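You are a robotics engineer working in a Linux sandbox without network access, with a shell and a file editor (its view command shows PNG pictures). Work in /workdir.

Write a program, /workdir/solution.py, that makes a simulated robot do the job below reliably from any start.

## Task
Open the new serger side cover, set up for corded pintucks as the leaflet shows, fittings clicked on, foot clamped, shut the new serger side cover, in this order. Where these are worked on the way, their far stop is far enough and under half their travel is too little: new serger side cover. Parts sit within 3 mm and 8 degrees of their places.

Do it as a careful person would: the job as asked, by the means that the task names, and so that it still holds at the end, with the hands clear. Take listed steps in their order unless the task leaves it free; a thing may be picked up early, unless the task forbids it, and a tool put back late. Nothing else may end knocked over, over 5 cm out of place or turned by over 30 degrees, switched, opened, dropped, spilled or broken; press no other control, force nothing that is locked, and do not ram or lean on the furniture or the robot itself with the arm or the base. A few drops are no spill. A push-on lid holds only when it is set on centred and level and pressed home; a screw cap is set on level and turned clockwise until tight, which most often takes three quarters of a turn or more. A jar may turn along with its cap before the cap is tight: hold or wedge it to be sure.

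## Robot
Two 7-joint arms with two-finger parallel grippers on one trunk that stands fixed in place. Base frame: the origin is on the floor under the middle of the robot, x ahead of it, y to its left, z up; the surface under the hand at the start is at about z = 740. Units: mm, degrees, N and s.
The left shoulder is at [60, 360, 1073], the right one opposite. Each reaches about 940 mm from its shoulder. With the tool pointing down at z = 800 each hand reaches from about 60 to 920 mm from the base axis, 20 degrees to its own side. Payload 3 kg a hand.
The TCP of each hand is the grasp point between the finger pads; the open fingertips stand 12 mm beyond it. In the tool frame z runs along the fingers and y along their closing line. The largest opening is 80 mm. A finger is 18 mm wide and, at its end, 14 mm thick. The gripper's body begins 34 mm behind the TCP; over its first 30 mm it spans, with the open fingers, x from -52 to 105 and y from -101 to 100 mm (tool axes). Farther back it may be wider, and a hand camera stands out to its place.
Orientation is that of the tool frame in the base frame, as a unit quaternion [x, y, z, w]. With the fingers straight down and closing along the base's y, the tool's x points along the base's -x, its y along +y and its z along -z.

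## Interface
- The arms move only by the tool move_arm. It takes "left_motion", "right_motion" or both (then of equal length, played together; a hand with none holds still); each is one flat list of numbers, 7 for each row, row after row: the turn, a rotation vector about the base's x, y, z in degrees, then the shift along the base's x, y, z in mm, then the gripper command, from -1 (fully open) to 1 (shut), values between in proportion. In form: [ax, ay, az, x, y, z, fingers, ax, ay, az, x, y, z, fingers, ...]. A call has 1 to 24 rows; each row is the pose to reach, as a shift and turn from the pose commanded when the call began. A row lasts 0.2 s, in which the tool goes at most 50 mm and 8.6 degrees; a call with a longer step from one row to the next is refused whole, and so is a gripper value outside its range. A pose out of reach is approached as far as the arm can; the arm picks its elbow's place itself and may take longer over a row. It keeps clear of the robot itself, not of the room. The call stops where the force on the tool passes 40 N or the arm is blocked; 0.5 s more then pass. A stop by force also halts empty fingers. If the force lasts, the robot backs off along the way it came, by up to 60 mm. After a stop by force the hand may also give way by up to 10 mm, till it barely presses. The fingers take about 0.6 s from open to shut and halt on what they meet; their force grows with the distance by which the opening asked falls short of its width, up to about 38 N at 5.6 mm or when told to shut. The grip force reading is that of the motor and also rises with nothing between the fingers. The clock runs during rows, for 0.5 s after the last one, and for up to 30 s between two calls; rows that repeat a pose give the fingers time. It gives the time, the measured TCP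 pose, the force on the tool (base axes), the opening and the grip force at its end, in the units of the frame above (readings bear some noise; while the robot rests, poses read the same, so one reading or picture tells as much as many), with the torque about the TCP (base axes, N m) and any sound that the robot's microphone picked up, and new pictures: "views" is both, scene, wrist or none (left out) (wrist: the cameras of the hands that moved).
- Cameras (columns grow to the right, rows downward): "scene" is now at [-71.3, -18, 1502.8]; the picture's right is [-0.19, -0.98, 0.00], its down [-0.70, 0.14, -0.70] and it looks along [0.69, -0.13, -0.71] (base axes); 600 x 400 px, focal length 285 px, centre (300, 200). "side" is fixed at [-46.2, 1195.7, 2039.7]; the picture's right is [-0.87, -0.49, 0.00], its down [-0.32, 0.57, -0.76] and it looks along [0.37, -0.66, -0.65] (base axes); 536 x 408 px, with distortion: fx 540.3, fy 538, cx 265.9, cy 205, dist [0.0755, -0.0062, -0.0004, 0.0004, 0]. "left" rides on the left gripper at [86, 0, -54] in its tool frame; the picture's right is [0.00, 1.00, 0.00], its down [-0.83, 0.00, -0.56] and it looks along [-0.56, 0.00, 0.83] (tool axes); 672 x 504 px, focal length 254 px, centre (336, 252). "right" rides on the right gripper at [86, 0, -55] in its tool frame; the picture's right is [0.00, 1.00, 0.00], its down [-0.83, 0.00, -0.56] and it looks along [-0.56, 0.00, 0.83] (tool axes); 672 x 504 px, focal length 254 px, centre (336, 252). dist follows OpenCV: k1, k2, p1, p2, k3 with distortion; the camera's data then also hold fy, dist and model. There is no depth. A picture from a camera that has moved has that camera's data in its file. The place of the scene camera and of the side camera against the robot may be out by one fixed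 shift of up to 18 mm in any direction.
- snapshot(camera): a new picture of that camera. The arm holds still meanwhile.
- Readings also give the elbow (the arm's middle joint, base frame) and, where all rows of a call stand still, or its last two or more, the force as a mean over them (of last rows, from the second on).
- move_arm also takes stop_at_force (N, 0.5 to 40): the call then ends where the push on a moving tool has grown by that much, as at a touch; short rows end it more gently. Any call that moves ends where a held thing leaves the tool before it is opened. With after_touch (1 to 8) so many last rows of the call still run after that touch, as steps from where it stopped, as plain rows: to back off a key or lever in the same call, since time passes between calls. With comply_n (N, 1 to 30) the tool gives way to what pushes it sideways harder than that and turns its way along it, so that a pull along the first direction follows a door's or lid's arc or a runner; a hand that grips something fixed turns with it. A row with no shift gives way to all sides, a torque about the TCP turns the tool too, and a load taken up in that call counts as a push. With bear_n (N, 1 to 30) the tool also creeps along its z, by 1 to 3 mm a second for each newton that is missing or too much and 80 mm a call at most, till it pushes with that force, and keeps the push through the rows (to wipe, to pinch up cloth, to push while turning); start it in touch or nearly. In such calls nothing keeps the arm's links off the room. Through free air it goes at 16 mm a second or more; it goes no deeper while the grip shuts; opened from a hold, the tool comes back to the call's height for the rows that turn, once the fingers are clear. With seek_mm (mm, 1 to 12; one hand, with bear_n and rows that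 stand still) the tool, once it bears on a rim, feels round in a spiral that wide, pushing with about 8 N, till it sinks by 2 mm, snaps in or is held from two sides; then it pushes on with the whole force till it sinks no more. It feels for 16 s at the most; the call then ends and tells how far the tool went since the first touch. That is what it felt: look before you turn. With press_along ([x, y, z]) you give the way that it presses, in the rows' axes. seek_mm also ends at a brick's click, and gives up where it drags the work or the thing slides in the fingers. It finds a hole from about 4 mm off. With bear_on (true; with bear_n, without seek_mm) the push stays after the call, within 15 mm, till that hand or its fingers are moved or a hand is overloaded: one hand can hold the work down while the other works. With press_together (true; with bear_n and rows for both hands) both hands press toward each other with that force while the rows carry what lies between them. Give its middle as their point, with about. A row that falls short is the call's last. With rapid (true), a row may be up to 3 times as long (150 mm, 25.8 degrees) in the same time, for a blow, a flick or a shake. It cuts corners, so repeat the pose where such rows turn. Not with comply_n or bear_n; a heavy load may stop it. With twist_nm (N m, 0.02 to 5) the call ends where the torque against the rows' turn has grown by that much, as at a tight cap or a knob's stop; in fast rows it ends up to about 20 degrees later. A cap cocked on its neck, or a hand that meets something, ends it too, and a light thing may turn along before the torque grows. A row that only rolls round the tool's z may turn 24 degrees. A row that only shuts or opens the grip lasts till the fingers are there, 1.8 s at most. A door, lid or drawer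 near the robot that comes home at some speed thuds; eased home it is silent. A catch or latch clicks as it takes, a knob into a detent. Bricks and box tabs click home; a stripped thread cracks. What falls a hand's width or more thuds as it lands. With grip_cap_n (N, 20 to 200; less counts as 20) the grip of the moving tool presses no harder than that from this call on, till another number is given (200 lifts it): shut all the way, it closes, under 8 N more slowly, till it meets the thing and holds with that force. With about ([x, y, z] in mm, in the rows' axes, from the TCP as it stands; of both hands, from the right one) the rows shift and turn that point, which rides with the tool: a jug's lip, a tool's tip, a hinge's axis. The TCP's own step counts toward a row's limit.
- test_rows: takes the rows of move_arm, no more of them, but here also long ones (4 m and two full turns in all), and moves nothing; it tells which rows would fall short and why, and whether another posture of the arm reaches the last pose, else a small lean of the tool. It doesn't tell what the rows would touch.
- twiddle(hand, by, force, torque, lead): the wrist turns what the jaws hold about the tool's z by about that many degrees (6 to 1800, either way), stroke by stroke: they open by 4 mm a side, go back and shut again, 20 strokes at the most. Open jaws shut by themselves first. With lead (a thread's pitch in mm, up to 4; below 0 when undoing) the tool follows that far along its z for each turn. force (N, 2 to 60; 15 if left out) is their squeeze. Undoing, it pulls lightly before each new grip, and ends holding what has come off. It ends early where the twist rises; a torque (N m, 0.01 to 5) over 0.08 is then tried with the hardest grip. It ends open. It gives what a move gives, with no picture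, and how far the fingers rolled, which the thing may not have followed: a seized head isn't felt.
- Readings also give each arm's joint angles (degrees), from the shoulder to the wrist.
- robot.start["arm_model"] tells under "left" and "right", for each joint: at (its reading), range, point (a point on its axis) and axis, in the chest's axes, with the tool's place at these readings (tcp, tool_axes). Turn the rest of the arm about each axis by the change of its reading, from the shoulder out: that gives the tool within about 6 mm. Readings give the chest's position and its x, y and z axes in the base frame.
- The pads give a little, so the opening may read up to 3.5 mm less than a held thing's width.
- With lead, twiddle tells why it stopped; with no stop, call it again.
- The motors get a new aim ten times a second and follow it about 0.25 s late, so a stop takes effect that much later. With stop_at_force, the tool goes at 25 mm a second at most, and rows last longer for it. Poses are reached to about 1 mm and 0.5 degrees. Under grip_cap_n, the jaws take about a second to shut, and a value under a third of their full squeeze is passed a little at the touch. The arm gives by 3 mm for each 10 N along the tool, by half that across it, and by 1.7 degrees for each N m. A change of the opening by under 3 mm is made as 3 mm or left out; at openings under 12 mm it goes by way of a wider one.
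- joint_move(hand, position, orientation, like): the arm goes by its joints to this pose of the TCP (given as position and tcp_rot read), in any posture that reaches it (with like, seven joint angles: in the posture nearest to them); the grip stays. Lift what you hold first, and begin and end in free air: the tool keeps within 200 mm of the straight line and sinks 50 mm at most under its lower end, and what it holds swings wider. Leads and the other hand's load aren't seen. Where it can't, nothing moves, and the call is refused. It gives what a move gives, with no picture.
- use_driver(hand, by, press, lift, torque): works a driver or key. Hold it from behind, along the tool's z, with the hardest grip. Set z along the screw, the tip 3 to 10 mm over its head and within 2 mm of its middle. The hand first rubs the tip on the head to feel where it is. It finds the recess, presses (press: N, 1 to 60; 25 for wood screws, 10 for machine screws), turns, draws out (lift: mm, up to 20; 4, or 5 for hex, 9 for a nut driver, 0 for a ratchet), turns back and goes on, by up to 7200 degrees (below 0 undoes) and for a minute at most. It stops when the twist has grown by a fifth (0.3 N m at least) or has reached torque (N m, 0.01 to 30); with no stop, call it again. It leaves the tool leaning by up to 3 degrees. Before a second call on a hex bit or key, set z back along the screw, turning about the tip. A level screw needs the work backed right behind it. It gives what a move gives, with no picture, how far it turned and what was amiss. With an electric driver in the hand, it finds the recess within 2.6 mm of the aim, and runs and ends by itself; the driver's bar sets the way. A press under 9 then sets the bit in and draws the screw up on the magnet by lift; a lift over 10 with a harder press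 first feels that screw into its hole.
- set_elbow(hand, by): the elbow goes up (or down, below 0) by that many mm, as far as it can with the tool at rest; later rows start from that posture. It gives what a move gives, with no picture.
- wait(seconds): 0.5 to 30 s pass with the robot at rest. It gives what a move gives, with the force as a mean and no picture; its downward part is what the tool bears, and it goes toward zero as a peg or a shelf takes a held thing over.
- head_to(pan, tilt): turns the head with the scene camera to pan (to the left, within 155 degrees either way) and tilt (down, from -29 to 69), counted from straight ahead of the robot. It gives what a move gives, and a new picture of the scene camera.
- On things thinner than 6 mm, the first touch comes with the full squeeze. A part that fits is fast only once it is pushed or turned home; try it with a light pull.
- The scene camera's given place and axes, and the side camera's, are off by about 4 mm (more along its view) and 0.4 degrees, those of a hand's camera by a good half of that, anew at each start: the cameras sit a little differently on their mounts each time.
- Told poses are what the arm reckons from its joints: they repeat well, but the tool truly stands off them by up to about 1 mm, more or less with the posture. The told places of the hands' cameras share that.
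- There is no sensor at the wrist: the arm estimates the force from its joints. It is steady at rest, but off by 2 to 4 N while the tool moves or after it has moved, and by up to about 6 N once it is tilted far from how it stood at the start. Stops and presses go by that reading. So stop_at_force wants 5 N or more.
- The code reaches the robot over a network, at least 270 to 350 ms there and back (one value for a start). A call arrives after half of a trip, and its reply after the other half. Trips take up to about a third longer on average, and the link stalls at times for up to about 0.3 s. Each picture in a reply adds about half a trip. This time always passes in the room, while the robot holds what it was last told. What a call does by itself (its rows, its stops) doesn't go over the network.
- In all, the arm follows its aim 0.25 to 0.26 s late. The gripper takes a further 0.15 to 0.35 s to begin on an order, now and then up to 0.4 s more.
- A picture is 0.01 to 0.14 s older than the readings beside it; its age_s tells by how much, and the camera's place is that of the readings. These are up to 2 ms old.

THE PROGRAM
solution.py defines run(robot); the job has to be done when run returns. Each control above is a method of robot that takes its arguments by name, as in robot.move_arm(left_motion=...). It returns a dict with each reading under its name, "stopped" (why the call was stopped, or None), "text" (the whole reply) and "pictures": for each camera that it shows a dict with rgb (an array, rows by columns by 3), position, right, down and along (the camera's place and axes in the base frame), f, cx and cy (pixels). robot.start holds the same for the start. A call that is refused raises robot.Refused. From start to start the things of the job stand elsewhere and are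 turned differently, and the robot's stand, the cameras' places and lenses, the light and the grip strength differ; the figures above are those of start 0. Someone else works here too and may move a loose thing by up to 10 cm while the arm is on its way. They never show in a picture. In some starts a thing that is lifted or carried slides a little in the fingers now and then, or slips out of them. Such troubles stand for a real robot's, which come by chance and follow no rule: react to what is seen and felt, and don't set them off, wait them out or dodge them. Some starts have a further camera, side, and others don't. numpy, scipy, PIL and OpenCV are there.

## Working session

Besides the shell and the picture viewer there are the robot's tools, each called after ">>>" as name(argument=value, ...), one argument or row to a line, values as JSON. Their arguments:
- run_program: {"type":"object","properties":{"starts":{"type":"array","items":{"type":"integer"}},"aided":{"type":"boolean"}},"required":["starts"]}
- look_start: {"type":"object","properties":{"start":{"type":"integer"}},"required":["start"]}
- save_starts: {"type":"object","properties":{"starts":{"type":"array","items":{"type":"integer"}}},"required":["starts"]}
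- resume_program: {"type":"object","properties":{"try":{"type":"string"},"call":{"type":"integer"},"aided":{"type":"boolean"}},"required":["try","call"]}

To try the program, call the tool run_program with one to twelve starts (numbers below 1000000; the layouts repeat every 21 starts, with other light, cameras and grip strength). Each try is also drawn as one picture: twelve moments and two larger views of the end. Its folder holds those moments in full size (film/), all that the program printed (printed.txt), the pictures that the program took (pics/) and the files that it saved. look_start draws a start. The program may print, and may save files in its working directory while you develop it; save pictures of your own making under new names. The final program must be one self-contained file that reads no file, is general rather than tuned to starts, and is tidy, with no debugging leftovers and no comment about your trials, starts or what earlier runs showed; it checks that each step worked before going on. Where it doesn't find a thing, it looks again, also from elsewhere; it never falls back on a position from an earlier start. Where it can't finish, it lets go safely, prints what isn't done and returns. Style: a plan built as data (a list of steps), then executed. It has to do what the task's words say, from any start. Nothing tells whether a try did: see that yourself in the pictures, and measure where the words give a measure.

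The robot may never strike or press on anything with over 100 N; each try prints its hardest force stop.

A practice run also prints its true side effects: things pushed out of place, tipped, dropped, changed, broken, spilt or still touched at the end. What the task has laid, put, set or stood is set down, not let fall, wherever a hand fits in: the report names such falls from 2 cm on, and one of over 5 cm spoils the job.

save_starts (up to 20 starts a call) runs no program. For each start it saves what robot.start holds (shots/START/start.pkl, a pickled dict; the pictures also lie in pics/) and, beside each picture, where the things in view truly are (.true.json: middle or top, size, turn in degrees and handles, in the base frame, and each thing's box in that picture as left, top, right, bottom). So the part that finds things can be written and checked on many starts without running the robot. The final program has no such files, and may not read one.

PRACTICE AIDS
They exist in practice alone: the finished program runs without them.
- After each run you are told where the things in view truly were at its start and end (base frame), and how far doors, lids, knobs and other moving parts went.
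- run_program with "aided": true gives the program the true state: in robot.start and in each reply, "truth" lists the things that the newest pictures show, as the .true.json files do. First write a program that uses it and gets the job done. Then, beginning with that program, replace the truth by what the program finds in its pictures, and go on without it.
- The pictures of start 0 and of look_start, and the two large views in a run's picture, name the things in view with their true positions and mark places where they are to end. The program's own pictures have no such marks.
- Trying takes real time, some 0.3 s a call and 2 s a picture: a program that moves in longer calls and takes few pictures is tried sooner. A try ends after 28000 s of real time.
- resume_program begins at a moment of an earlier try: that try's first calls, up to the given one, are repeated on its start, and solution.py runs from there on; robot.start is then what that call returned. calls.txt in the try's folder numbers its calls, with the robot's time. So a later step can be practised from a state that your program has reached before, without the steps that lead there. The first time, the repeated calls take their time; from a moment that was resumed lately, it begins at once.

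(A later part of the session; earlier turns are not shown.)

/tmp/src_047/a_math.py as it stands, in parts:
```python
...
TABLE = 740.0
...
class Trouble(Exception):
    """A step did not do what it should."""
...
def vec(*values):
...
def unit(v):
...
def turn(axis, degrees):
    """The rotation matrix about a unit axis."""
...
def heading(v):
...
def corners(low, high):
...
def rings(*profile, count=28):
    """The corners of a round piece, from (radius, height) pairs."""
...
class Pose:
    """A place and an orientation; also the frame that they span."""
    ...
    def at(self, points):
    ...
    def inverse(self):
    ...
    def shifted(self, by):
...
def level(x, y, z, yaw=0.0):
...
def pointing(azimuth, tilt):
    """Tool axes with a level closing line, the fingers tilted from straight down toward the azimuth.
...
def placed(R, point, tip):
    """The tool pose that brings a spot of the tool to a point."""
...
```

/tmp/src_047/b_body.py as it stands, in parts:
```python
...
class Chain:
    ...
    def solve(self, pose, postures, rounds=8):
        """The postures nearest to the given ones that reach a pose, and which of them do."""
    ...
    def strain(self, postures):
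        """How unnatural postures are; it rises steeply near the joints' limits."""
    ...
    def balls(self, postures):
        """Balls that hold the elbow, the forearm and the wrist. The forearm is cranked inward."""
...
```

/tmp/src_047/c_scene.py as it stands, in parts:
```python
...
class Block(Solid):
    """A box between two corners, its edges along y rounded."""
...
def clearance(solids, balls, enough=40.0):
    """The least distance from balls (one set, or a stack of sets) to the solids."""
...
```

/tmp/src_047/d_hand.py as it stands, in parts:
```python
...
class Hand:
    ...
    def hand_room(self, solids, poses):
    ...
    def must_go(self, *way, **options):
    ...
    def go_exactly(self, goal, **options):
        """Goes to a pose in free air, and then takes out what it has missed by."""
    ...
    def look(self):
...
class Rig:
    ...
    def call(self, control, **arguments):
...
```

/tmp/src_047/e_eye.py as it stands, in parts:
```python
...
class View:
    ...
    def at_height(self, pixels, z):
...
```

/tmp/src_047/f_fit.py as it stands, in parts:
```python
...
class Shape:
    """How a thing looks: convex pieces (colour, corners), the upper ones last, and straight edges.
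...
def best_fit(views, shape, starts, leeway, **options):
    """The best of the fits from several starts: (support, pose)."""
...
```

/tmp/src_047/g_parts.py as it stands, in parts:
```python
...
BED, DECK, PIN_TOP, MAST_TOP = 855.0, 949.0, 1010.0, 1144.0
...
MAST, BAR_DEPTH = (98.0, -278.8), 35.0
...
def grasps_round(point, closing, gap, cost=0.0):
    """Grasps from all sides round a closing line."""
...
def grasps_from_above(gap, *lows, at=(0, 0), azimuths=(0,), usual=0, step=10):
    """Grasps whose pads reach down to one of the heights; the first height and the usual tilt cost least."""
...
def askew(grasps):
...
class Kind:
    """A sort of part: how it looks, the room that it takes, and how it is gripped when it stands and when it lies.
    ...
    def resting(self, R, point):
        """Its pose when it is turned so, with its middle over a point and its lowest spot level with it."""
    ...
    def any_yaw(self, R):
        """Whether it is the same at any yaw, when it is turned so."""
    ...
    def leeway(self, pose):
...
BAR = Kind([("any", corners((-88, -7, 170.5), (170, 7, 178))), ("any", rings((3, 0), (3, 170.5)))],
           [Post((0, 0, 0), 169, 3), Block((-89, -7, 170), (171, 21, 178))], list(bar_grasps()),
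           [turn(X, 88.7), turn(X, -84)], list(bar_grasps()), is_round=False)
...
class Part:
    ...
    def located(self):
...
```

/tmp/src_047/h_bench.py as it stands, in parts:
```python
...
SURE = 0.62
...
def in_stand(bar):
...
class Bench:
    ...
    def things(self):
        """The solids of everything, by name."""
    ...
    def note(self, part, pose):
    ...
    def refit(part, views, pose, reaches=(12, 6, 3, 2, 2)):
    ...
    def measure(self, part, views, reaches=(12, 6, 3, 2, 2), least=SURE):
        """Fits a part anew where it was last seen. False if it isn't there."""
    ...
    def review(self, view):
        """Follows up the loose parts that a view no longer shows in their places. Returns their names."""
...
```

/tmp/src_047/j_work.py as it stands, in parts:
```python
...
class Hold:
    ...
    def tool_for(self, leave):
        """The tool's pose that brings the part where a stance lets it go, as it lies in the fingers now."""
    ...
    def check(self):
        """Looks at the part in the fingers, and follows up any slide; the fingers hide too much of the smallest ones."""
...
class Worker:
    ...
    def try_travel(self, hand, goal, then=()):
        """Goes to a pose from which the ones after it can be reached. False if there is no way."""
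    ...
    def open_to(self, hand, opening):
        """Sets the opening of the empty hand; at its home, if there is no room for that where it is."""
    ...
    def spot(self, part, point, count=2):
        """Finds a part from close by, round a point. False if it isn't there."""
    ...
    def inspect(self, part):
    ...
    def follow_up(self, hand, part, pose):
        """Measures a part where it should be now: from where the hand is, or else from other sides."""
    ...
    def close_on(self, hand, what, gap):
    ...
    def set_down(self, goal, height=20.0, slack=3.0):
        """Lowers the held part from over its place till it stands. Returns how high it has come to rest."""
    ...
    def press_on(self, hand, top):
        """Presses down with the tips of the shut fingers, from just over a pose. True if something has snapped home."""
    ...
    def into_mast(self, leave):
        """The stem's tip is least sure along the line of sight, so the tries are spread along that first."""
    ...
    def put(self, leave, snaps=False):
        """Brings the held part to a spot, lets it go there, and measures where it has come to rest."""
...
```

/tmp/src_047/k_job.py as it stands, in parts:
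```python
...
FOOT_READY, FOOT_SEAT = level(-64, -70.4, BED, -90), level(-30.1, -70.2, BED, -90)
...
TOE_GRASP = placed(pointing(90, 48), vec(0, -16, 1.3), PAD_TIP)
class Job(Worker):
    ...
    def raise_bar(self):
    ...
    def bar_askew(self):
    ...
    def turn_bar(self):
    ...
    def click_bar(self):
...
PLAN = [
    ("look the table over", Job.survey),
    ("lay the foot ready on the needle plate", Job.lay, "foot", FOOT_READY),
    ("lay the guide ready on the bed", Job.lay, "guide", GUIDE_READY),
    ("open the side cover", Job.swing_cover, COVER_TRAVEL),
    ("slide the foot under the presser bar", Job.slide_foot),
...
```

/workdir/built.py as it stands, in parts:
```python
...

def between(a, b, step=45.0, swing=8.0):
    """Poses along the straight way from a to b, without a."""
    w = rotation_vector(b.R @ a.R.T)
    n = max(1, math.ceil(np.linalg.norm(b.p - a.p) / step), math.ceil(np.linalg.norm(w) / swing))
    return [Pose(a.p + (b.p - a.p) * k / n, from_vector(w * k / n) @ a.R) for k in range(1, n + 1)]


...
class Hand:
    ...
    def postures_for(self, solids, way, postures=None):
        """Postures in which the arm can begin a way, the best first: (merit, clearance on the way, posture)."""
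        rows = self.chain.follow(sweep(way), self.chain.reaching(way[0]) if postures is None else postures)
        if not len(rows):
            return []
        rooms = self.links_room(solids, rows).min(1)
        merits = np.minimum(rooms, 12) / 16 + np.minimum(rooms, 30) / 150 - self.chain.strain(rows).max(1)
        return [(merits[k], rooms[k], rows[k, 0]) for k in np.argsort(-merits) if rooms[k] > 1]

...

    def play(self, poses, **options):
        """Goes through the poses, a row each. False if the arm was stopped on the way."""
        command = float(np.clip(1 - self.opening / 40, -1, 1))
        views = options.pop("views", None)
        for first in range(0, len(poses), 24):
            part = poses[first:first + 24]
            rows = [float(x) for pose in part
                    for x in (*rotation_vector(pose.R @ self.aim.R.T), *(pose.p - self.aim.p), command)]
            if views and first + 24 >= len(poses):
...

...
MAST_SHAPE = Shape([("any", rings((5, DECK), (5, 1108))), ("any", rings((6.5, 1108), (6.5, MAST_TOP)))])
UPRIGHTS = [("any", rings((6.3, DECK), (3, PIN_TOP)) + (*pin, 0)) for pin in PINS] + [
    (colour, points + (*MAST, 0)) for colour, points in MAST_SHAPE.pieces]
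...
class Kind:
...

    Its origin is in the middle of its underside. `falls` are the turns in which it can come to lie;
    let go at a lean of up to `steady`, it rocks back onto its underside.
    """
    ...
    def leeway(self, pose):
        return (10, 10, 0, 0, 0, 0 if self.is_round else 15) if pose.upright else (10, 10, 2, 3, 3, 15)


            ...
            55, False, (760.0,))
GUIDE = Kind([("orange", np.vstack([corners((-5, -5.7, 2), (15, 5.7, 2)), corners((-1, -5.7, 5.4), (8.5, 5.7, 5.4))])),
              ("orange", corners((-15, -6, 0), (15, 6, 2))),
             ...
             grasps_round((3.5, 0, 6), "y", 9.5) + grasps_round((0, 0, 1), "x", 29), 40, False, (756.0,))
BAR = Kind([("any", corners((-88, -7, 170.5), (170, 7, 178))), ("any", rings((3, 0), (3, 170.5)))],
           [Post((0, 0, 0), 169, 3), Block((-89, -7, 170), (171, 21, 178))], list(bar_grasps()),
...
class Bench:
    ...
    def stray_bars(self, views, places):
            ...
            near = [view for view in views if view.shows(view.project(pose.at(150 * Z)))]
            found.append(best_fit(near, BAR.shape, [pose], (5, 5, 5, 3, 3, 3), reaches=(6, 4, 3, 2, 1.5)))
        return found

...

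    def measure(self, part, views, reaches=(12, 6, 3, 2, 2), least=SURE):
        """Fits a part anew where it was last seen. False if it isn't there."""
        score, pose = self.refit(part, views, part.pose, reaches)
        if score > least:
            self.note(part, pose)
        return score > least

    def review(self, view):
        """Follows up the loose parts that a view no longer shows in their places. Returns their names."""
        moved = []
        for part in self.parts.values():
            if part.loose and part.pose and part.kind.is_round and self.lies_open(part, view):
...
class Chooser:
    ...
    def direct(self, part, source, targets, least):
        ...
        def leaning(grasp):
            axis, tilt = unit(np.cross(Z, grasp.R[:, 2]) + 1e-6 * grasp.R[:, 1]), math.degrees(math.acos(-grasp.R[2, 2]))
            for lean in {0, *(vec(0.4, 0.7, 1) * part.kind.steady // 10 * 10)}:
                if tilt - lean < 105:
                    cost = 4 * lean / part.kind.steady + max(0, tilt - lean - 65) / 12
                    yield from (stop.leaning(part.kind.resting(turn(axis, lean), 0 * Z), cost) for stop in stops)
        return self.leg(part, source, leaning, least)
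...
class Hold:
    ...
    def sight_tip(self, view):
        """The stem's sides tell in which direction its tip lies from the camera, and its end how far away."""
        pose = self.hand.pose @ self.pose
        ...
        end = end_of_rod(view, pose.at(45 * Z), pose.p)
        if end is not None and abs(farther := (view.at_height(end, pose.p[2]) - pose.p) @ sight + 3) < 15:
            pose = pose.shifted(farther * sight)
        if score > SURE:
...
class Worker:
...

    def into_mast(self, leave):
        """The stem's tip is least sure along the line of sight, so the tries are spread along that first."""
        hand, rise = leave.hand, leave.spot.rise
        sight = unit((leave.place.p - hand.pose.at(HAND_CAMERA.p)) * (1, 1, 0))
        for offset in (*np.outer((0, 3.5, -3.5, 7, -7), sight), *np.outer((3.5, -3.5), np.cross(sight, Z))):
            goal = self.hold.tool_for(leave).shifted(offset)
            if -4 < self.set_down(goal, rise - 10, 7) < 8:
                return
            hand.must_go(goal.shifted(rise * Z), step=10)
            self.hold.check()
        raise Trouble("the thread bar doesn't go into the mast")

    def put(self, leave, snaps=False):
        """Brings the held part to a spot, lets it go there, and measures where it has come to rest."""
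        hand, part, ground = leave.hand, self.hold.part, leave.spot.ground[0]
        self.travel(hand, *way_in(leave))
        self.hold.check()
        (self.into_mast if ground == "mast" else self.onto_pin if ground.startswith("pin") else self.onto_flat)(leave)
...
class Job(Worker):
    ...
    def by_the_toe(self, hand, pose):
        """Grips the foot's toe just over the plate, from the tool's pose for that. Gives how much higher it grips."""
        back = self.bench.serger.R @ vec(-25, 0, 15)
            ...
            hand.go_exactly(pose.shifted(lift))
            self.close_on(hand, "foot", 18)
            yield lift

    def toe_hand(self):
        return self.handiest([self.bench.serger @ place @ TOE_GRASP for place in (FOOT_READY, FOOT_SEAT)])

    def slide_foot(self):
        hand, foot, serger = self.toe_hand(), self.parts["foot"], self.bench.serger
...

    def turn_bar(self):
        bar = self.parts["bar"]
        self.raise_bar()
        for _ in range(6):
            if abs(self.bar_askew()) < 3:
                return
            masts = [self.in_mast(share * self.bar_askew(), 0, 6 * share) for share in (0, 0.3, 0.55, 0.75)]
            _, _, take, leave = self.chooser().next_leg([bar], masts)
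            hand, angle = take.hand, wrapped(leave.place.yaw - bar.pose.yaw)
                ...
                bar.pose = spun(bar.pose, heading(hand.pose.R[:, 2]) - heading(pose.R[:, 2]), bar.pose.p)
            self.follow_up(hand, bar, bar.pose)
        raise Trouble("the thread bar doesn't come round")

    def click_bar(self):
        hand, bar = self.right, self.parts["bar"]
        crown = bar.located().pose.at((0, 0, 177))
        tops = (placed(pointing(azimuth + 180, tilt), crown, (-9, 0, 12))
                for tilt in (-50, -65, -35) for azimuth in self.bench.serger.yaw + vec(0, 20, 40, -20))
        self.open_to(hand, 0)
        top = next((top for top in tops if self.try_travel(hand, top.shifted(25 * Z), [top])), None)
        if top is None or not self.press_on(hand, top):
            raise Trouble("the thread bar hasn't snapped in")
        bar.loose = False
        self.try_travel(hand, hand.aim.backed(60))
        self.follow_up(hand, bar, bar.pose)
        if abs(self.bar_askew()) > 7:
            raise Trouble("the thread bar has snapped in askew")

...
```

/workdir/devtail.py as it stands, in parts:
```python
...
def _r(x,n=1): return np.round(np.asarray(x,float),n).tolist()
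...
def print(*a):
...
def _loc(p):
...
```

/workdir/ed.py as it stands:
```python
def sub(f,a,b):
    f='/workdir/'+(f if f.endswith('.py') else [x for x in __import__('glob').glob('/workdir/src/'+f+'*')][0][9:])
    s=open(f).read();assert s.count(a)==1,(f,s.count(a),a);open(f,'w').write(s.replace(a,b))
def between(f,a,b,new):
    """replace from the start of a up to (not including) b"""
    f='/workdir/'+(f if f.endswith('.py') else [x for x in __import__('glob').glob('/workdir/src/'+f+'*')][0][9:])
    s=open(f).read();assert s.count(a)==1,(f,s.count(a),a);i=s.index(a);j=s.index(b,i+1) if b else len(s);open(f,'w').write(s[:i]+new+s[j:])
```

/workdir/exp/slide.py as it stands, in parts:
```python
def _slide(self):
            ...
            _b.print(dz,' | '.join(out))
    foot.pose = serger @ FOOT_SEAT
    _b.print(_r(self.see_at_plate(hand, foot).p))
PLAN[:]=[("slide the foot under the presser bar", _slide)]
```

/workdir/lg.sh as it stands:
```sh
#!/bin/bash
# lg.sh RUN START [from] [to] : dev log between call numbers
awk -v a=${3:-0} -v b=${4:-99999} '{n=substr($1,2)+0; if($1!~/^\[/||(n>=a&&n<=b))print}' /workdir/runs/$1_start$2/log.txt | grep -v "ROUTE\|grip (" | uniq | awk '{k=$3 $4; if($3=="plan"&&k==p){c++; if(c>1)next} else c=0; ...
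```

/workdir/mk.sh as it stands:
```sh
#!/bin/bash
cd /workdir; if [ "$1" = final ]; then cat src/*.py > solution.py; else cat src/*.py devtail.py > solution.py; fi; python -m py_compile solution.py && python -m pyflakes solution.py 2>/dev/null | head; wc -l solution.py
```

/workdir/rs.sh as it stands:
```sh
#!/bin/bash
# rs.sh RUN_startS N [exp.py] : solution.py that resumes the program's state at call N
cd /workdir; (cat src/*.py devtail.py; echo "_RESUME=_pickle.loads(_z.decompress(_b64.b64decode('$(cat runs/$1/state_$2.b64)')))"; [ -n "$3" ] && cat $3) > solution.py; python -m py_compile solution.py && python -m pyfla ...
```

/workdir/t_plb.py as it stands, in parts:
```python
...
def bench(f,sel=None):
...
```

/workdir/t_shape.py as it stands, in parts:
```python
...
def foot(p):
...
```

>>> resume_program(
  try="047_start54",
  call=115,
  aided=true,
)

```text
start 54: the program ran to its end; ended at 379 s after 63 calls; force stops 0; side effects: none; picture: runs/049_start54/film.png
truly, at the start (base frame, mm): new serger side cover middle [429.0, -19.0, 809.0], turned to -0.0 degrees (shut 0.0, open 55.0); corded tuck foot middle [525.0, 162.0, 764.0], turned -118.0 degrees; cone holder middle [461.0, -367.0, 762.0], turned -116.0 degrees; serger cone middle [717.0, -449.0, 796.0], turned -79.0 degrees; cone holder middle [622.0, -493.0, 762.0], turned -116.0 degrees; serger cone middle [653.0, -603.0, 796.0], turned -91.0 degrees; cone holder middle [531.0, -463.0, 762.0], turned -82.0 degrees; serger cone middle [617.0, -362.0, 796.0], turned -103.0 degrees; cord reel middle [466.0, -256.0, 758.0], turned -67.0 degrees; pintuck guide middle [505.0, 115.0, 763.0], turned -118.0 degrees; reel cap middle [447.0, -440.0, 746.0], turned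 -67.0 degrees; thread bar middle [800.0, -324.0, 840.0], turned -159.0 degrees; new serger stitch length dial middle [572.0, -283.0, 962.0], turned to 90.0 degrees (shut 0.0, open 180.0); new serger hem selector middle [521.0, -232.0, 964.0], slid to -0.0 (shut 0.0, open 14.0); new serger speed slider middle [476.0, -100.0, 959.0], slid to 0.0 (shut 0.0, open 20.0); new serger presser foot lever middle [441.0, 48.0, 912.0], turned to 0.0 degrees (shut 0.0, open 50.0)
truly, at the end (base frame, mm): new serger side cover middle [411.0, 30.0, 806.0], turned to 55.0 degrees (shut 0.0, open 55.0); corded tuck foot middle [460.0, -57.0, 859.0], turned -69.0 degrees; cone holder middle [461.0, -367.0, 762.0], turned -116.0 degrees; serger cone middle [717.0, -449.0, 796.0], turned -79.0 degrees; cone holder middle [622.0, -493.0, 762.0], turned -116.0 degrees; serger cone middle [653.0, -603.0, 796.0], turned -91.0 degrees; cone holder middle [531.0, -463.0, 762.0], turned -82.0 degrees; serger cone middle [617.0, -362.0, 796.0], turned -103.0 degrees; cord reel middle [466.0, -256.0, 758.0], turned -67.0 degrees; pintuck guide middle [398.0, -130.0, 862.0], turned -22.0 degrees; reel cap middle [447.0, -440.0, 746.0], turned -67.0 degrees; thread bar middle [800.0, -324.0, 840.0], turned -159.0 degrees; new serger needle bar middle [465.0, -56.0, 891.0], slid to -0.0 (shut 0.0, open 14.0); new serger speed slider middle [476.0, -100.0, 959.0], slid to 0.0 (shut 0.0, open 20.0); new serger feed dog middle [464.0, -56.0, 850.0], slid to 0.0 (shut 0.0, open 5.0); new serger looper cover middle [432.0, -107.0, 810.0], turned to 0.0 degrees (shut 0.0, open 80.0)
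truly, parts that move: new serger side cover turns from 0 (shut) to 55 (open) degrees: -0 at the start, -0 to 55 on the way, 55 at the end; new serger stitch length dial turns from 0 (shut) to 180 (open) degrees: 90 at the start, 90 to 90 on the way, 90 at the end; new serger hem selector slides from 0 (shut) to 14 (open) mm: -0 at the start, -0 to -0 on the way, -0 at the end; new serger speed slider slides from 0 (shut) to 20 (open) mm: 0 at the start, 0 to 0 on the way, 0 at the end; new serger presser foot lever turns from 0 (shut) to 50 (open) degrees: 0 at the start, 0 to 0 on the way, 0 at the end; new serger threading door turns from 0 (shut) to 85 (open) degrees: -0 at the start, -0 to -0 on the way, -0 at the end; new serger presser bar slides from 0 (shut) to 7 (open) mm: 0 at the start, 0 to 0 on the way, 0 at the end; new serger needle bar slides from 0 (shut) to 14 (open) mm: -0 at the start, -0 to -0 on the way, -0 at the end
0 14:u-62.2 z869.9 Fu-0.8 Fz-1.5 | 11:u-59.9 z869.9 Fu-1.4 Fz-2.5 | 9:u-57.3 z869.9 Fu-1.4 Fz-3.0 | 7:u-55.7 z870.0 Fu-1.5 Fz-3.1 | 5:u-53.2 z869.9 Fu-1.6 Fz-2.6 | 3:u-51.5 z870.0 Fu-1.3 Fz-2.8 | 0:u-48.1 z869.9 Fu-0.8 Fz-3.1
-0.7 14:u-62.7 z870.0 Fu-4.9 Fz4.0 | 11:u-59.7 z870.0 Fu-5.6 Fz3.4 | 9:u-58.3 z870.0 Fu-6.5 Fz3.7 | 7:u-56.5 z869.9 Fu-7.2 Fz3.5 | 5:u-53.9 z869.9 Fu-5.8 Fz2.5 | 3:u-51.9 z869.9 Fu-6.0 Fz3.6 | 0:u-48.8 z870.0 Fu-5.5 Fz3.0
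0.7 14:u-61.7 z870.5 Fu-2.5 Fz-3.6 | 11:u-58.8 z870.4 Fu-2.3 Fz-3.6 | 9:u-56.8 z870.4 Fu-2.1 Fz-3.1 | 7:u-54.7 z870.6 Fu-1.9 Fz-3.0 | 5:u-53.1 z870.7 Fu-1.9 Fz-2.7 | 3:u-51.3 z870.7 Fu-1.6 Fz-2.0 | 0:u-47.8 z870.7 Fu-1.2 Fz-2.0
-1.4 14:u-65.5 z869.9 Fu-6.1 Fz10.7 | 11:u-62.1 z870.0 Fu-6.6 Fz10.6 | 9:u-60.3 z870.0 Fu-6.7 Fz10.8 | 7:u-58.1 z870.1 Fu-6.1 Fz10.5 | 5:u-55.8 z870.0 Fu-7.2 Fz11.5 | 3:u-53.9 z870.0 Fu-6.3 Fz11.1 | 0:u-51.5 z869.9 Fu-6.4 Fz11.3
[-33.3, -69.4, 855.0]
calls 178 cpu 4
```

```bash
cd /workdir
cat > e_tmp.py <<'EOF'
from ed import *
# (A) the mast's mouth
sub('g_','UPRIGHTS = [','MOUTH = Shape([("any", rings((6.5, 0))), ("black", rings((3.5, -2)))])\nUPRIGHTS = [')
between('j_','    def into_mast(self, leave):','    def put(self','''    def into_mast(self, leave):
        """Aims by the mast's mouth, with the camera that has sighted the stem's tip; then tries round that spot."""
        hand, rise = leave.hand, leave.spot.rise
        hand.go_exactly(self.hold.tool_for(leave).shifted((rise - 12) * Z), step=10)
        view, mouth = hand.look(), Pose(leave.place.at(BAR_DEPTH * Z))
        starts = [mouth.shifted(by) for by in (0 * Z, *rings((2.5, 0), count=5))]
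        score, seen = best_fit([view], MOUTH, starts, (2, 2, 0, 0, 0, 0), reaches=(3, 2, 1.5))
        aim = level(*(seen.p - mouth.p) * (score > SURE), heading(mouth.p - view.pose.p))
        for offset in aim.at([0 * Z, *rings((3, 0), count=6), *rings((5.5, 0), count=10)]):
            goal = self.hold.tool_for(leave).shifted(offset)
            if -4 < self.set_down(goal, rise - 12, 7) < 8:
                return
            hand.must_go(goal.shifted(rise * Z), step=10)
            self.hold.check()
        raise Trouble("the thread bar doesn't go into the mast")

''')
sub('j_','''        if end is not None and abs(farther := (view.at_height(end, pose.p[2]) - pose.p) @ sight + 3) < 15:
''','''        if end is not None and abs(farther := (view.at_height(end, pose.p[2] + 2) - pose.p) @ sight + 3) < 15:
''')
sub('j_','''"""The stem's sides tell in which direction its tip lies from the camera, and its end how far away."""''',
 '''"""The stem's sides tell in which direction its tip lies from the camera, and its blunt end how far away."""''')
# (B) the bar's yaw from above
between('k_','    def turn_bar(self):','            masts = [','''    def turn_bar(self):
        bar = self.parts["bar"]
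        self.raise_bar()
        for _ in range(6):
            self.inspect(bar)
            if abs(self.bar_askew()) < 3:
                return
''')
sub('k_','''            self.follow_up(hand, bar, bar.pose)
        raise Trouble("the thread bar doesn't come round")''','''        raise Trouble("the thread bar doesn't come round")''')
between('k_','    def click_bar(self):','        if abs(self.bar_askew()) > 7','''    def click_bar(self):
        hand, bar = self.right, self.parts["bar"]
        if bar.loose:
            crown = bar.located().pose.at((0, 0, 177))
            tops = (placed(pointing(azimuth + 180, tilt), crown, (-9, 0, 12))
                    for tilt in (-50, -65, -35) for azimuth in self.bench.serger.yaw + vec(0, 20, 40, -20))
            self.open_to(hand, 0)
            top = next((top for top in tops if self.try_travel(hand, top.shifted(25 * Z), [top])), None)
            if top is None or not self.press_on(hand, top):
                self.turn_bar()
                raise Trouble("the thread bar hasn't snapped in")
            bar.loose = False
        self.inspect(bar)
''')
# (C) the foot
sub('k_','''            self.close_on(hand, "foot", 18)
            yield lift
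''','''            self.close_on(hand, "foot", 18)
            try:
                yield lift + 0.4 * Z
            finally:
                moved = hand.pose @ TOE_GRASP.inverse()
                self.parts["foot"].pose = level(*moved.p[:2], BED, moved.yaw)
''')
sub('k_','''Gives how much higher it grips."""''','''Gives the lift to slide it with."""''')
sub('k_','''            foot.pose = serger @ FOOT_SEAT
            seen =''','''            seen =''')
# (D) grazing views
between('h_','    def measure(self, part','    def review(self','''    def measure(self, part, views, reaches=(12, 6, 3, 2, 2), least=SURE):
        """Fits a part anew where it was last seen. False if it isn't there; views level with it tell no more than that."""
        score, pose = self.refit(part, views, part.pose, reaches)
        in_mast = part.kind is BAR and pose.upright and not in_stand(pose)
        if max(abs(unit(view.pose.p - pose.at(174 * in_mast * Z))[2]) for view in views) < 0.3:
            return score > least and np.linalg.norm(pose.p - part.pose.p) < 10
        if score > least:
            self.note(part, pose)
        return score > least

''')
# (E) lying parts rest on their floor
sub('g_','''        return (10, 10, 0, 0, 0, 0 if self.is_round else 15) if pose.upright else (10, 10, 2, 3, 3, 15)
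''','''        return 10, 10, 0, 0, 0, 0 if self.any_yaw(pose.R) else 15
''')
sub('h_','''            found.append(best_fit(near, BAR.shape, [pose], (5, 5, 5, 3, 3, 3), reaches=(6, 4, 3, 2, 1.5)))
''','''            score, pose = best_fit(near, BAR.shape, [pose], (5, 5, 5, 3, 3, 3), reaches=(6, 4, 3, 2, 1.5))
            fall = max(BAR.falls, key=lambda R: R[2] @ pose.R[2])
            flat = BAR.resting(turn(Z, pose.yaw) @ fall, vec(*pose.at(BAR.shape.middle)[:2], TABLE))
            found += [(score - 0.1, pose), best_fit(near, BAR.shape, [flat], BAR.leeway(flat), reaches=(6, 4, 3, 2, 1.5))]
''')
# (F), (G) the guide
between('g_','GUIDE = Kind(','BAR = Kind(','''GUIDE_GRASPS = grasps_from_above(9, 2.8, at=(3.5, 0), azimuths=(0, 180), usual=30)
GUIDE = Kind([("orange", np.vstack([corners((-5, -5.7, 2), (15, 5.7, 2)), corners((-1, -5.7, 5.4), (8.5, 5.7, 5.4))])),
              ("orange", corners((-15, -6, 0), (15, 6, 2))),
              ("orange", rings((4.9, -4.3), (4.9, 4.3))[:, (0, 2, 1)] + (4, 0, 10.3))],
             [Block((-15, -6, 0), (15, 6, 3)), Block((-1, -5, 3), (9, 5, 15))],
             GUIDE_GRASPS + askew(GUIDE_GRASPS),
             [turn(Y, -143), turn(Y, 122), turn(X, 96.5), turn(X, -96.5)],
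             grasps_round((3.5, 0, 6), "y", 9.5) + grasps_round((0, 0, 1), "x", 29), (0, 40), False, (756.0,))
''')
sub('g_','''    let go at a lean of up to `steady`, it rocks back onto its underside.''','''    let go at a lean of up to `steady` (one angle, or one about its x and one about its y), it rocks back.''')
sub('i_','''            for lean in {0, *(vec(0.4, 0.7, 1) * part.kind.steady // 10 * 10)}:
                if tilt - lean < 105:
                    cost = 4 * lean / part.kind.steady + max(0, tilt - lean - 65) / 12
''','''            most = np.hypot(*axis[:2] * part.kind.steady) + 0.1
            for lean in {0, *(vec(0.4, 0.7, 1) * most // 10 * 10)}:
                if tilt - lean < 105:
                    cost = 4 * lean / most + max(0, tilt - lean - 65) / 12
''')
# (I) more rows where a joint swings far
sub('a_','''def between(a, b, step=45.0, swing=8.0):''','''def between(a, b, step=45.0, swing=8.0, fewest=1):''')
sub('a_','''    n = max(1, math.ceil(''','''    n = max(fewest, math.ceil(''')
sub('d_','''    def play(self, poses, **options):
        """Goes through the poses, a row each. False if the arm was stopped on the way."""
        command = float(np.clip(1 - self.opening / 40, -1, 1))
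        views = options.pop("views", None)
''','''    def eased(self, poses):
        """The same poses, with more in between wherever a joint has to swing far."""
        posture = self.joints[None]
        for a, b in zip([self.aim, *poses], poses):
            before, (posture, _) = posture, self.chain.solve(b, posture)
            yield from between(a, b, 50, 8.5, min(int(np.abs(posture - before).max() / 12) + 1, 8))

    def play(self, poses, **options):
        """Goes through the poses, a row each. False if the arm was stopped on the way."""
        command = float(np.clip(1 - self.opening / 40, -1, 1))
        poses, views = list(self.eased(poses)), options.pop("views", None)
''')
sub('d_','''        merits = np.minimum(rooms, 12) / 16 + np.minimum(rooms, 30) / 150 - self.chain.strain(rows).max(1)
''','''        swings = np.abs(np.diff(rows, axis=1)).max((1, 2), initial=10)
        merits = np.minimum(rooms, 12) / 16 + np.minimum(rooms, 30) / 150 - self.chain.strain(rows).max(1) - swings / 30
''')
EOF
python e_tmp.py && ./mk.sh && awk '/40 N/{print FILENAME": "$0}' runs/047_start44/log.txt | cut -c1-330; grep -n "40 N" runs/047_start44/log.txt | cut -c1-30
```

```text
2540 solution.py
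```

```bash
cd /workdir && grep -n "trouble" runs/047_start44/log.txt | cut -c1-260 | head -5; N=26 W=230 ./lg.sh 047 44 $(grep "done: put a cone holder on the left" runs/047_start44/log.txt | awk '{print substr($1,2)}') 999
```

```text
184:[283 t655] ##### trouble: put a cone holder on the right pin: the right hand was stopped: stopped in row 2 (right hand): the force on the tool passed its limit at 50 N (the readings are from after the stop); the commanded pose is now the measured one
298:[431 t984] ##### trouble: click the cap on over the reel: what was gripped has slipped out of the fingers
413:[589 t1290] ##### trouble: stand the thread bar in the mast: the thread bar doesn't go into the mast
431:[609 t1327] ##### trouble: stand the thread bar in the mast: something is in the way to the bar
440:[619 t1344] ##### trouble: stand the thread bar in the mast: something is in the way to the bar
[264 t612]   look right [152.8, -186.8, 1037.5] az 230 tilt -10 gap 39.4
[264 t612]   measure follow_up holder 2 True [152.8, -187.5, 949.0] yaw -150.0 lean 0 by [0.1, -0.8, 0.0] [0.91]
[264 t612] ##### done: put a cone holder on the left pin
[264 t612]   move holder 3 right tilt -10 -10 az 65 200 room 12 7 [0.0, 0.0, 160.0] pin 2 [147.7, -335.0, 949.0] yaw -180.0 lean 0 offset 0.0 [0.0, 0.0, 0.0] 4s
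[269 t627]   look right [-78.9, -412.6, 923.9] az 65 tilt -10 gap 39.4
[271 t629]   look right [-79.3, -412.8, 828.7] az 65 tilt -10 gap 39.4
[271 t629]   measure approach holder 3 True [-79.3, -413.5, 740.0] yaw 44.9 lean 0 by [0.3, -0.7, 0.0] [0.94]
[271 t629]   measure approach holder 3 True [-79.3, -413.4, 740.0] yaw 44.9 lean 0 by [-0.1, 0.1, 0.0] [0.98, 0.95]
[274 t636]   touch short 0.3 [-79.0, -413.4, 773.5]
[275 t637]   HOLD holder 3 27.3
[280 t650]   carried 76 top 1079
[281 t651]   look right [146.9, -335.1, 1053.6] az 200 tilt -10 gap 27.3
[283 t655]   call move_arm right [148.4, -334.9, 1049.1] F [-0.3, -1.0, -0.7] gap 27.3 [] stopped in row 2 (right hand): the force 
[283 t655] ##### trouble: put a cone holder on the right pin: the right hand was stopped: stopped in row 2 (right hand): the force on the tool passed its limit at 50 N (the readings are from after the stop); the commanded pose is 
[288 t666]   carried 70 top 1059
[289 t667]   carried 2 top 799
[290 t668]   look right [-219.7, -620.4, 798.5] az 59 tilt -10 gap 27.3
[293 t674]   call move_arm right [-219.1, -620.5, 773.7] F [0.9, -0.8, 0.4] gap 27.3 [] stopped in row 10 (right hand): the forc 
[293 t674]   touch short 4.2 [-219.1, -620.5, 773.7]
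[293 t674]   set_down height 0.1
[296 t679]   look right [-219.7, -619.8, 828.2] az 60 tilt -10 gap 39.4
[296 t679]   measure follow_up holder 3 True [-220.6, -620.1, 740.0] yaw 39.9 lean 0 by [-0.5, -0.3, 0.0] [1.0]
[296 t679]   move holder 3 right tilt -10 -10 az 55 200 room 12 7 [0.0, 0.0, 160.0] pin 2 [147.7, -335.0, 949.0] yaw -180.0 lean 0 offset 0.0 [0.0, 0.0, 0.0] 3s
[299 t686]   look right [-220.4, -619.4, 923.5] az 55 tilt -10 gap 39.4
[301 t689]   look right [-219.9, -620.0, 828.1] az 55 tilt -10 gap 39.4
[301 t689]   measure approach holder 3 True [-220.6, -619.8, 740.0] yaw 34.9 lean 0 by [-0.1, 0.2, 0.0] [1.0]
```

```bash
cd /workdir && sed -n 279,284p runs/047_start44/calls.txt | cut -c1-200; cat > exp/j.py <<'EOF'

def _j(self):
    h=self.right;F=self.bench.serger
    h.opening=0
    _b.print('start',_r(h.joints),_loc(h.pose.p),_r(h.force), 'limits',_r(h.chain.low,0),_r(h.chain.high,0))
    h.aim=h.pose
    goal=Pose(F.at((147.7,-335,1049.5)),h.pose.R)
    for k in range(4):
        h.play([goal]*2)
        _b.print(_r(h.joints),_loc(h.pose.p),_r(h.force),self.rig.halt)
    self.rig.call('head_to',pan=-20,tilt=35)
    for n,s in self.bench.things().items():
        if s and n!='holder 3':
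            a,b=h.hand_room(s,[h.pose])[0],clearance(s,h.chain.balls(h.joints))
            if min(a,b)<25: _b.print(n,_r(a),_r(b))
PLAN[:]=[("put a cone holder on the right pin", _j)]
EOF
./rs.sh 047_start44 264 exp/j.py
```

```text
279 648.5 s joint_move
280 650.4 s move_arm
281 651.4 s move_arm
282 653.3 s move_arm
283 655.0 s move_arm
284 657.5 s move_arm
144058 solution.py
```

>>> resume_program(
  try="047_start44",
  call=282,
  aided=true,
)

```text
start 44: the program ran to its end; ended at 661 s after 5 calls; force stops 0; side effects: tuck holder0 is still touched; picture: runs/050_start44/film.png
truly, at the start (base frame, mm): new serger side cover middle [529.0, 81.0, 809.0], turned to -0.0 degrees (shut 0.0, open 55.0); corded tuck foot middle [741.0, 295.0, 764.0], turned -105.0 degrees; cone holder middle [636.0, -294.0, 762.0], turned -71.0 degrees; serger cone middle [708.0, -381.0, 796.0], turned -90.0 degrees; cone holder middle [631.0, -380.0, 762.0], turned -81.0 degrees; serger cone middle [715.0, -494.0, 796.0], turned -101.0 degrees; cone holder middle [558.0, -476.0, 762.0], turned -114.0 degrees; serger cone middle [822.0, -223.0, 796.0], turned -102.0 degrees; cord reel middle [536.0, -241.0, 758.0], turned -83.0 degrees; pintuck guide middle [731.0, 245.0, 763.0], turned -105.0 degrees; reel cap middle [440.0, -235.0, 746.0], turned -88.0 degrees; thread bar middle [927.0, -355.0, 840.0], turned -154.0 degrees; new serger hem selector middle [621.0, -132.0, 964.0], slid to -0.0 (shut 0.0, open 14.0); new serger stitch length dial middle [672.0, -183.0, 962.0], turned to 90.0 degrees (shut 0.0, open 180.0); new serger speed slider middle [576.0, 0.0, 959.0], slid to 0.0 (shut 0.0, open 20.0); new serger presser foot lever middle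 [541.0, 148.0, 912.0], turned to 0.0 degrees (shut 0.0, open 50.0)
truly, at the end (base frame, mm): new serger side cover middle [511.0, 130.0, 806.0], turned to 55.0 degrees (shut 0.0, open 55.0); corded tuck foot middle [564.0, 43.0, 859.0], turned -71.0 degrees; cone holder middle [824.0, -142.0, 1037.0], turned 64.0 degrees; serger cone middle [708.0, -381.0, 796.0], turned -90.0 degrees; cone holder middle [800.0, -71.0, 971.0], turned -152.0 degrees; serger cone middle [715.0, -494.0, 796.0], turned -101.0 degrees; cone holder middle [776.0, -2.0, 971.0], turned 63.0 degrees; serger cone middle [822.0, -223.0, 796.0], turned -102.0 degrees; cord reel middle [536.0, -241.0, 758.0], turned -83.0 degrees; pintuck guide middle [520.0, 32.0, 856.0], turned -70.0 degrees; reel cap middle [440.0, -235.0, 746.0], turned -88.0 degrees; thread bar middle [927.0, -355.0, 840.0], turned -154.0 degrees; new serger stitch length dial middle [672.0, -183.0, 962.0], turned to 90.0 degrees (shut 0.0, open 180.0); new serger hem selector middle [621.0, -132.0, 964.0], slid to -0.0 (shut 0.0, open 14.0); new serger threading door middle [624.0, -131.0, 850.0], turned to -0.0 degrees (shut 0.0, open 85.0); new serger speed slider middle [576.0, 0.0, 959.0], slid to 0.0 (shut 0.0, open 20.0)
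truly, parts that move: new serger side cover turns from 0 (shut) to 55 (open) degrees: -0 at the start, -0 to 55 on the way, 55 at the end; new serger hem selector slides from 0 (shut) to 14 (open) mm: -0 at the start, -0 to -0 on the way, -0 at the end; new serger stitch length dial turns from 0 (shut) to 180 (open) degrees: 90 at the start, 90 to 90 on the way, 90 at the end; new serger speed slider slides from 0 (shut) to 20 (open) mm: 0 at the start, 0 to 0 on the way, 0 at the end; new serger presser foot lever turns from 0 (shut) to 50 (open) degrees: 0 at the start, 0 to 50 on the way, 50 at the end; new serger threading door turns from 0 (shut) to 85 (open) degrees: -0 at the start, -0 to -0 on the way, -0 at the end; new serger needle bar slides from 0 (shut) to 14 (open) mm: -0 at the start, -0 to -0 on the way, -0 at the end; new serger presser bar slides from 0 (shut) to 7 (open) mm: 0 at the start, 0 to 6.6 on the way, 6.5 at the end
start [0.8, 46.2, 26.1, 58.5, -19.2, 69.5, -176.0] [146.8, -334.6, 1051.0] [-0.3, -1.2, 3.7] limits [-164.0, -99.0, -164.0, 6.0, -164.0, -33.0, -209.0] [164.0, 99.0, 164.0, 171.0, 164.0, 179.0, 119.0]
[1.4, 46.8, 25.7, 57.8, -19.7, 69.8, -175.6] [148.6, -334.4, 1047.7] [11.0, 6.5, 0.9] None
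[1.4, 46.9, 25.7, 57.6, -19.7, 70.2, -175.5] [148.1, -334.8, 1047.8] [2.6, 0.2, 4.4] None
[1.4, 46.8, 25.7, 57.7, -19.7, 69.8, -175.6] [148.6, -334.8, 1047.9] [11.9, 5.5, 1.4] None
[1.3, 46.9, 25.7, 57.6, -19.6, 70.1, -175.7] [148.4, -335.4, 1047.6] [-0.1, 1.8, 0.4] None
mast 10.2 40.0
calls 269 cpu 2
```

```bash
cd /workdir && ./mk.sh && ls runs/050_start44 runs/050_start44/pics runs/050_start44/film | head -50; python - <<'EOF'
from PIL import Image
im=Image.open('/workdir/runs/050_start44/film.png');print(im.size)
EOF
```

```text
2540 solution.py
runs/050_start44:
calls.txt
film
film.png
log.txt
pics
printed.txt
solution.py
state_264.b64
views.pkl

runs/050_start44/film:
00_0s.png
01_21s.png
02_48s.png
03_102s.png
04_128s.png
05_165s.png
06_223s.png
07_280s.png
08_349s.png
09_457s.png
10_583s.png
11_661s.png

runs/050_start44/pics:
331_scene.json
331_scene.png
(1280, 1000)
```

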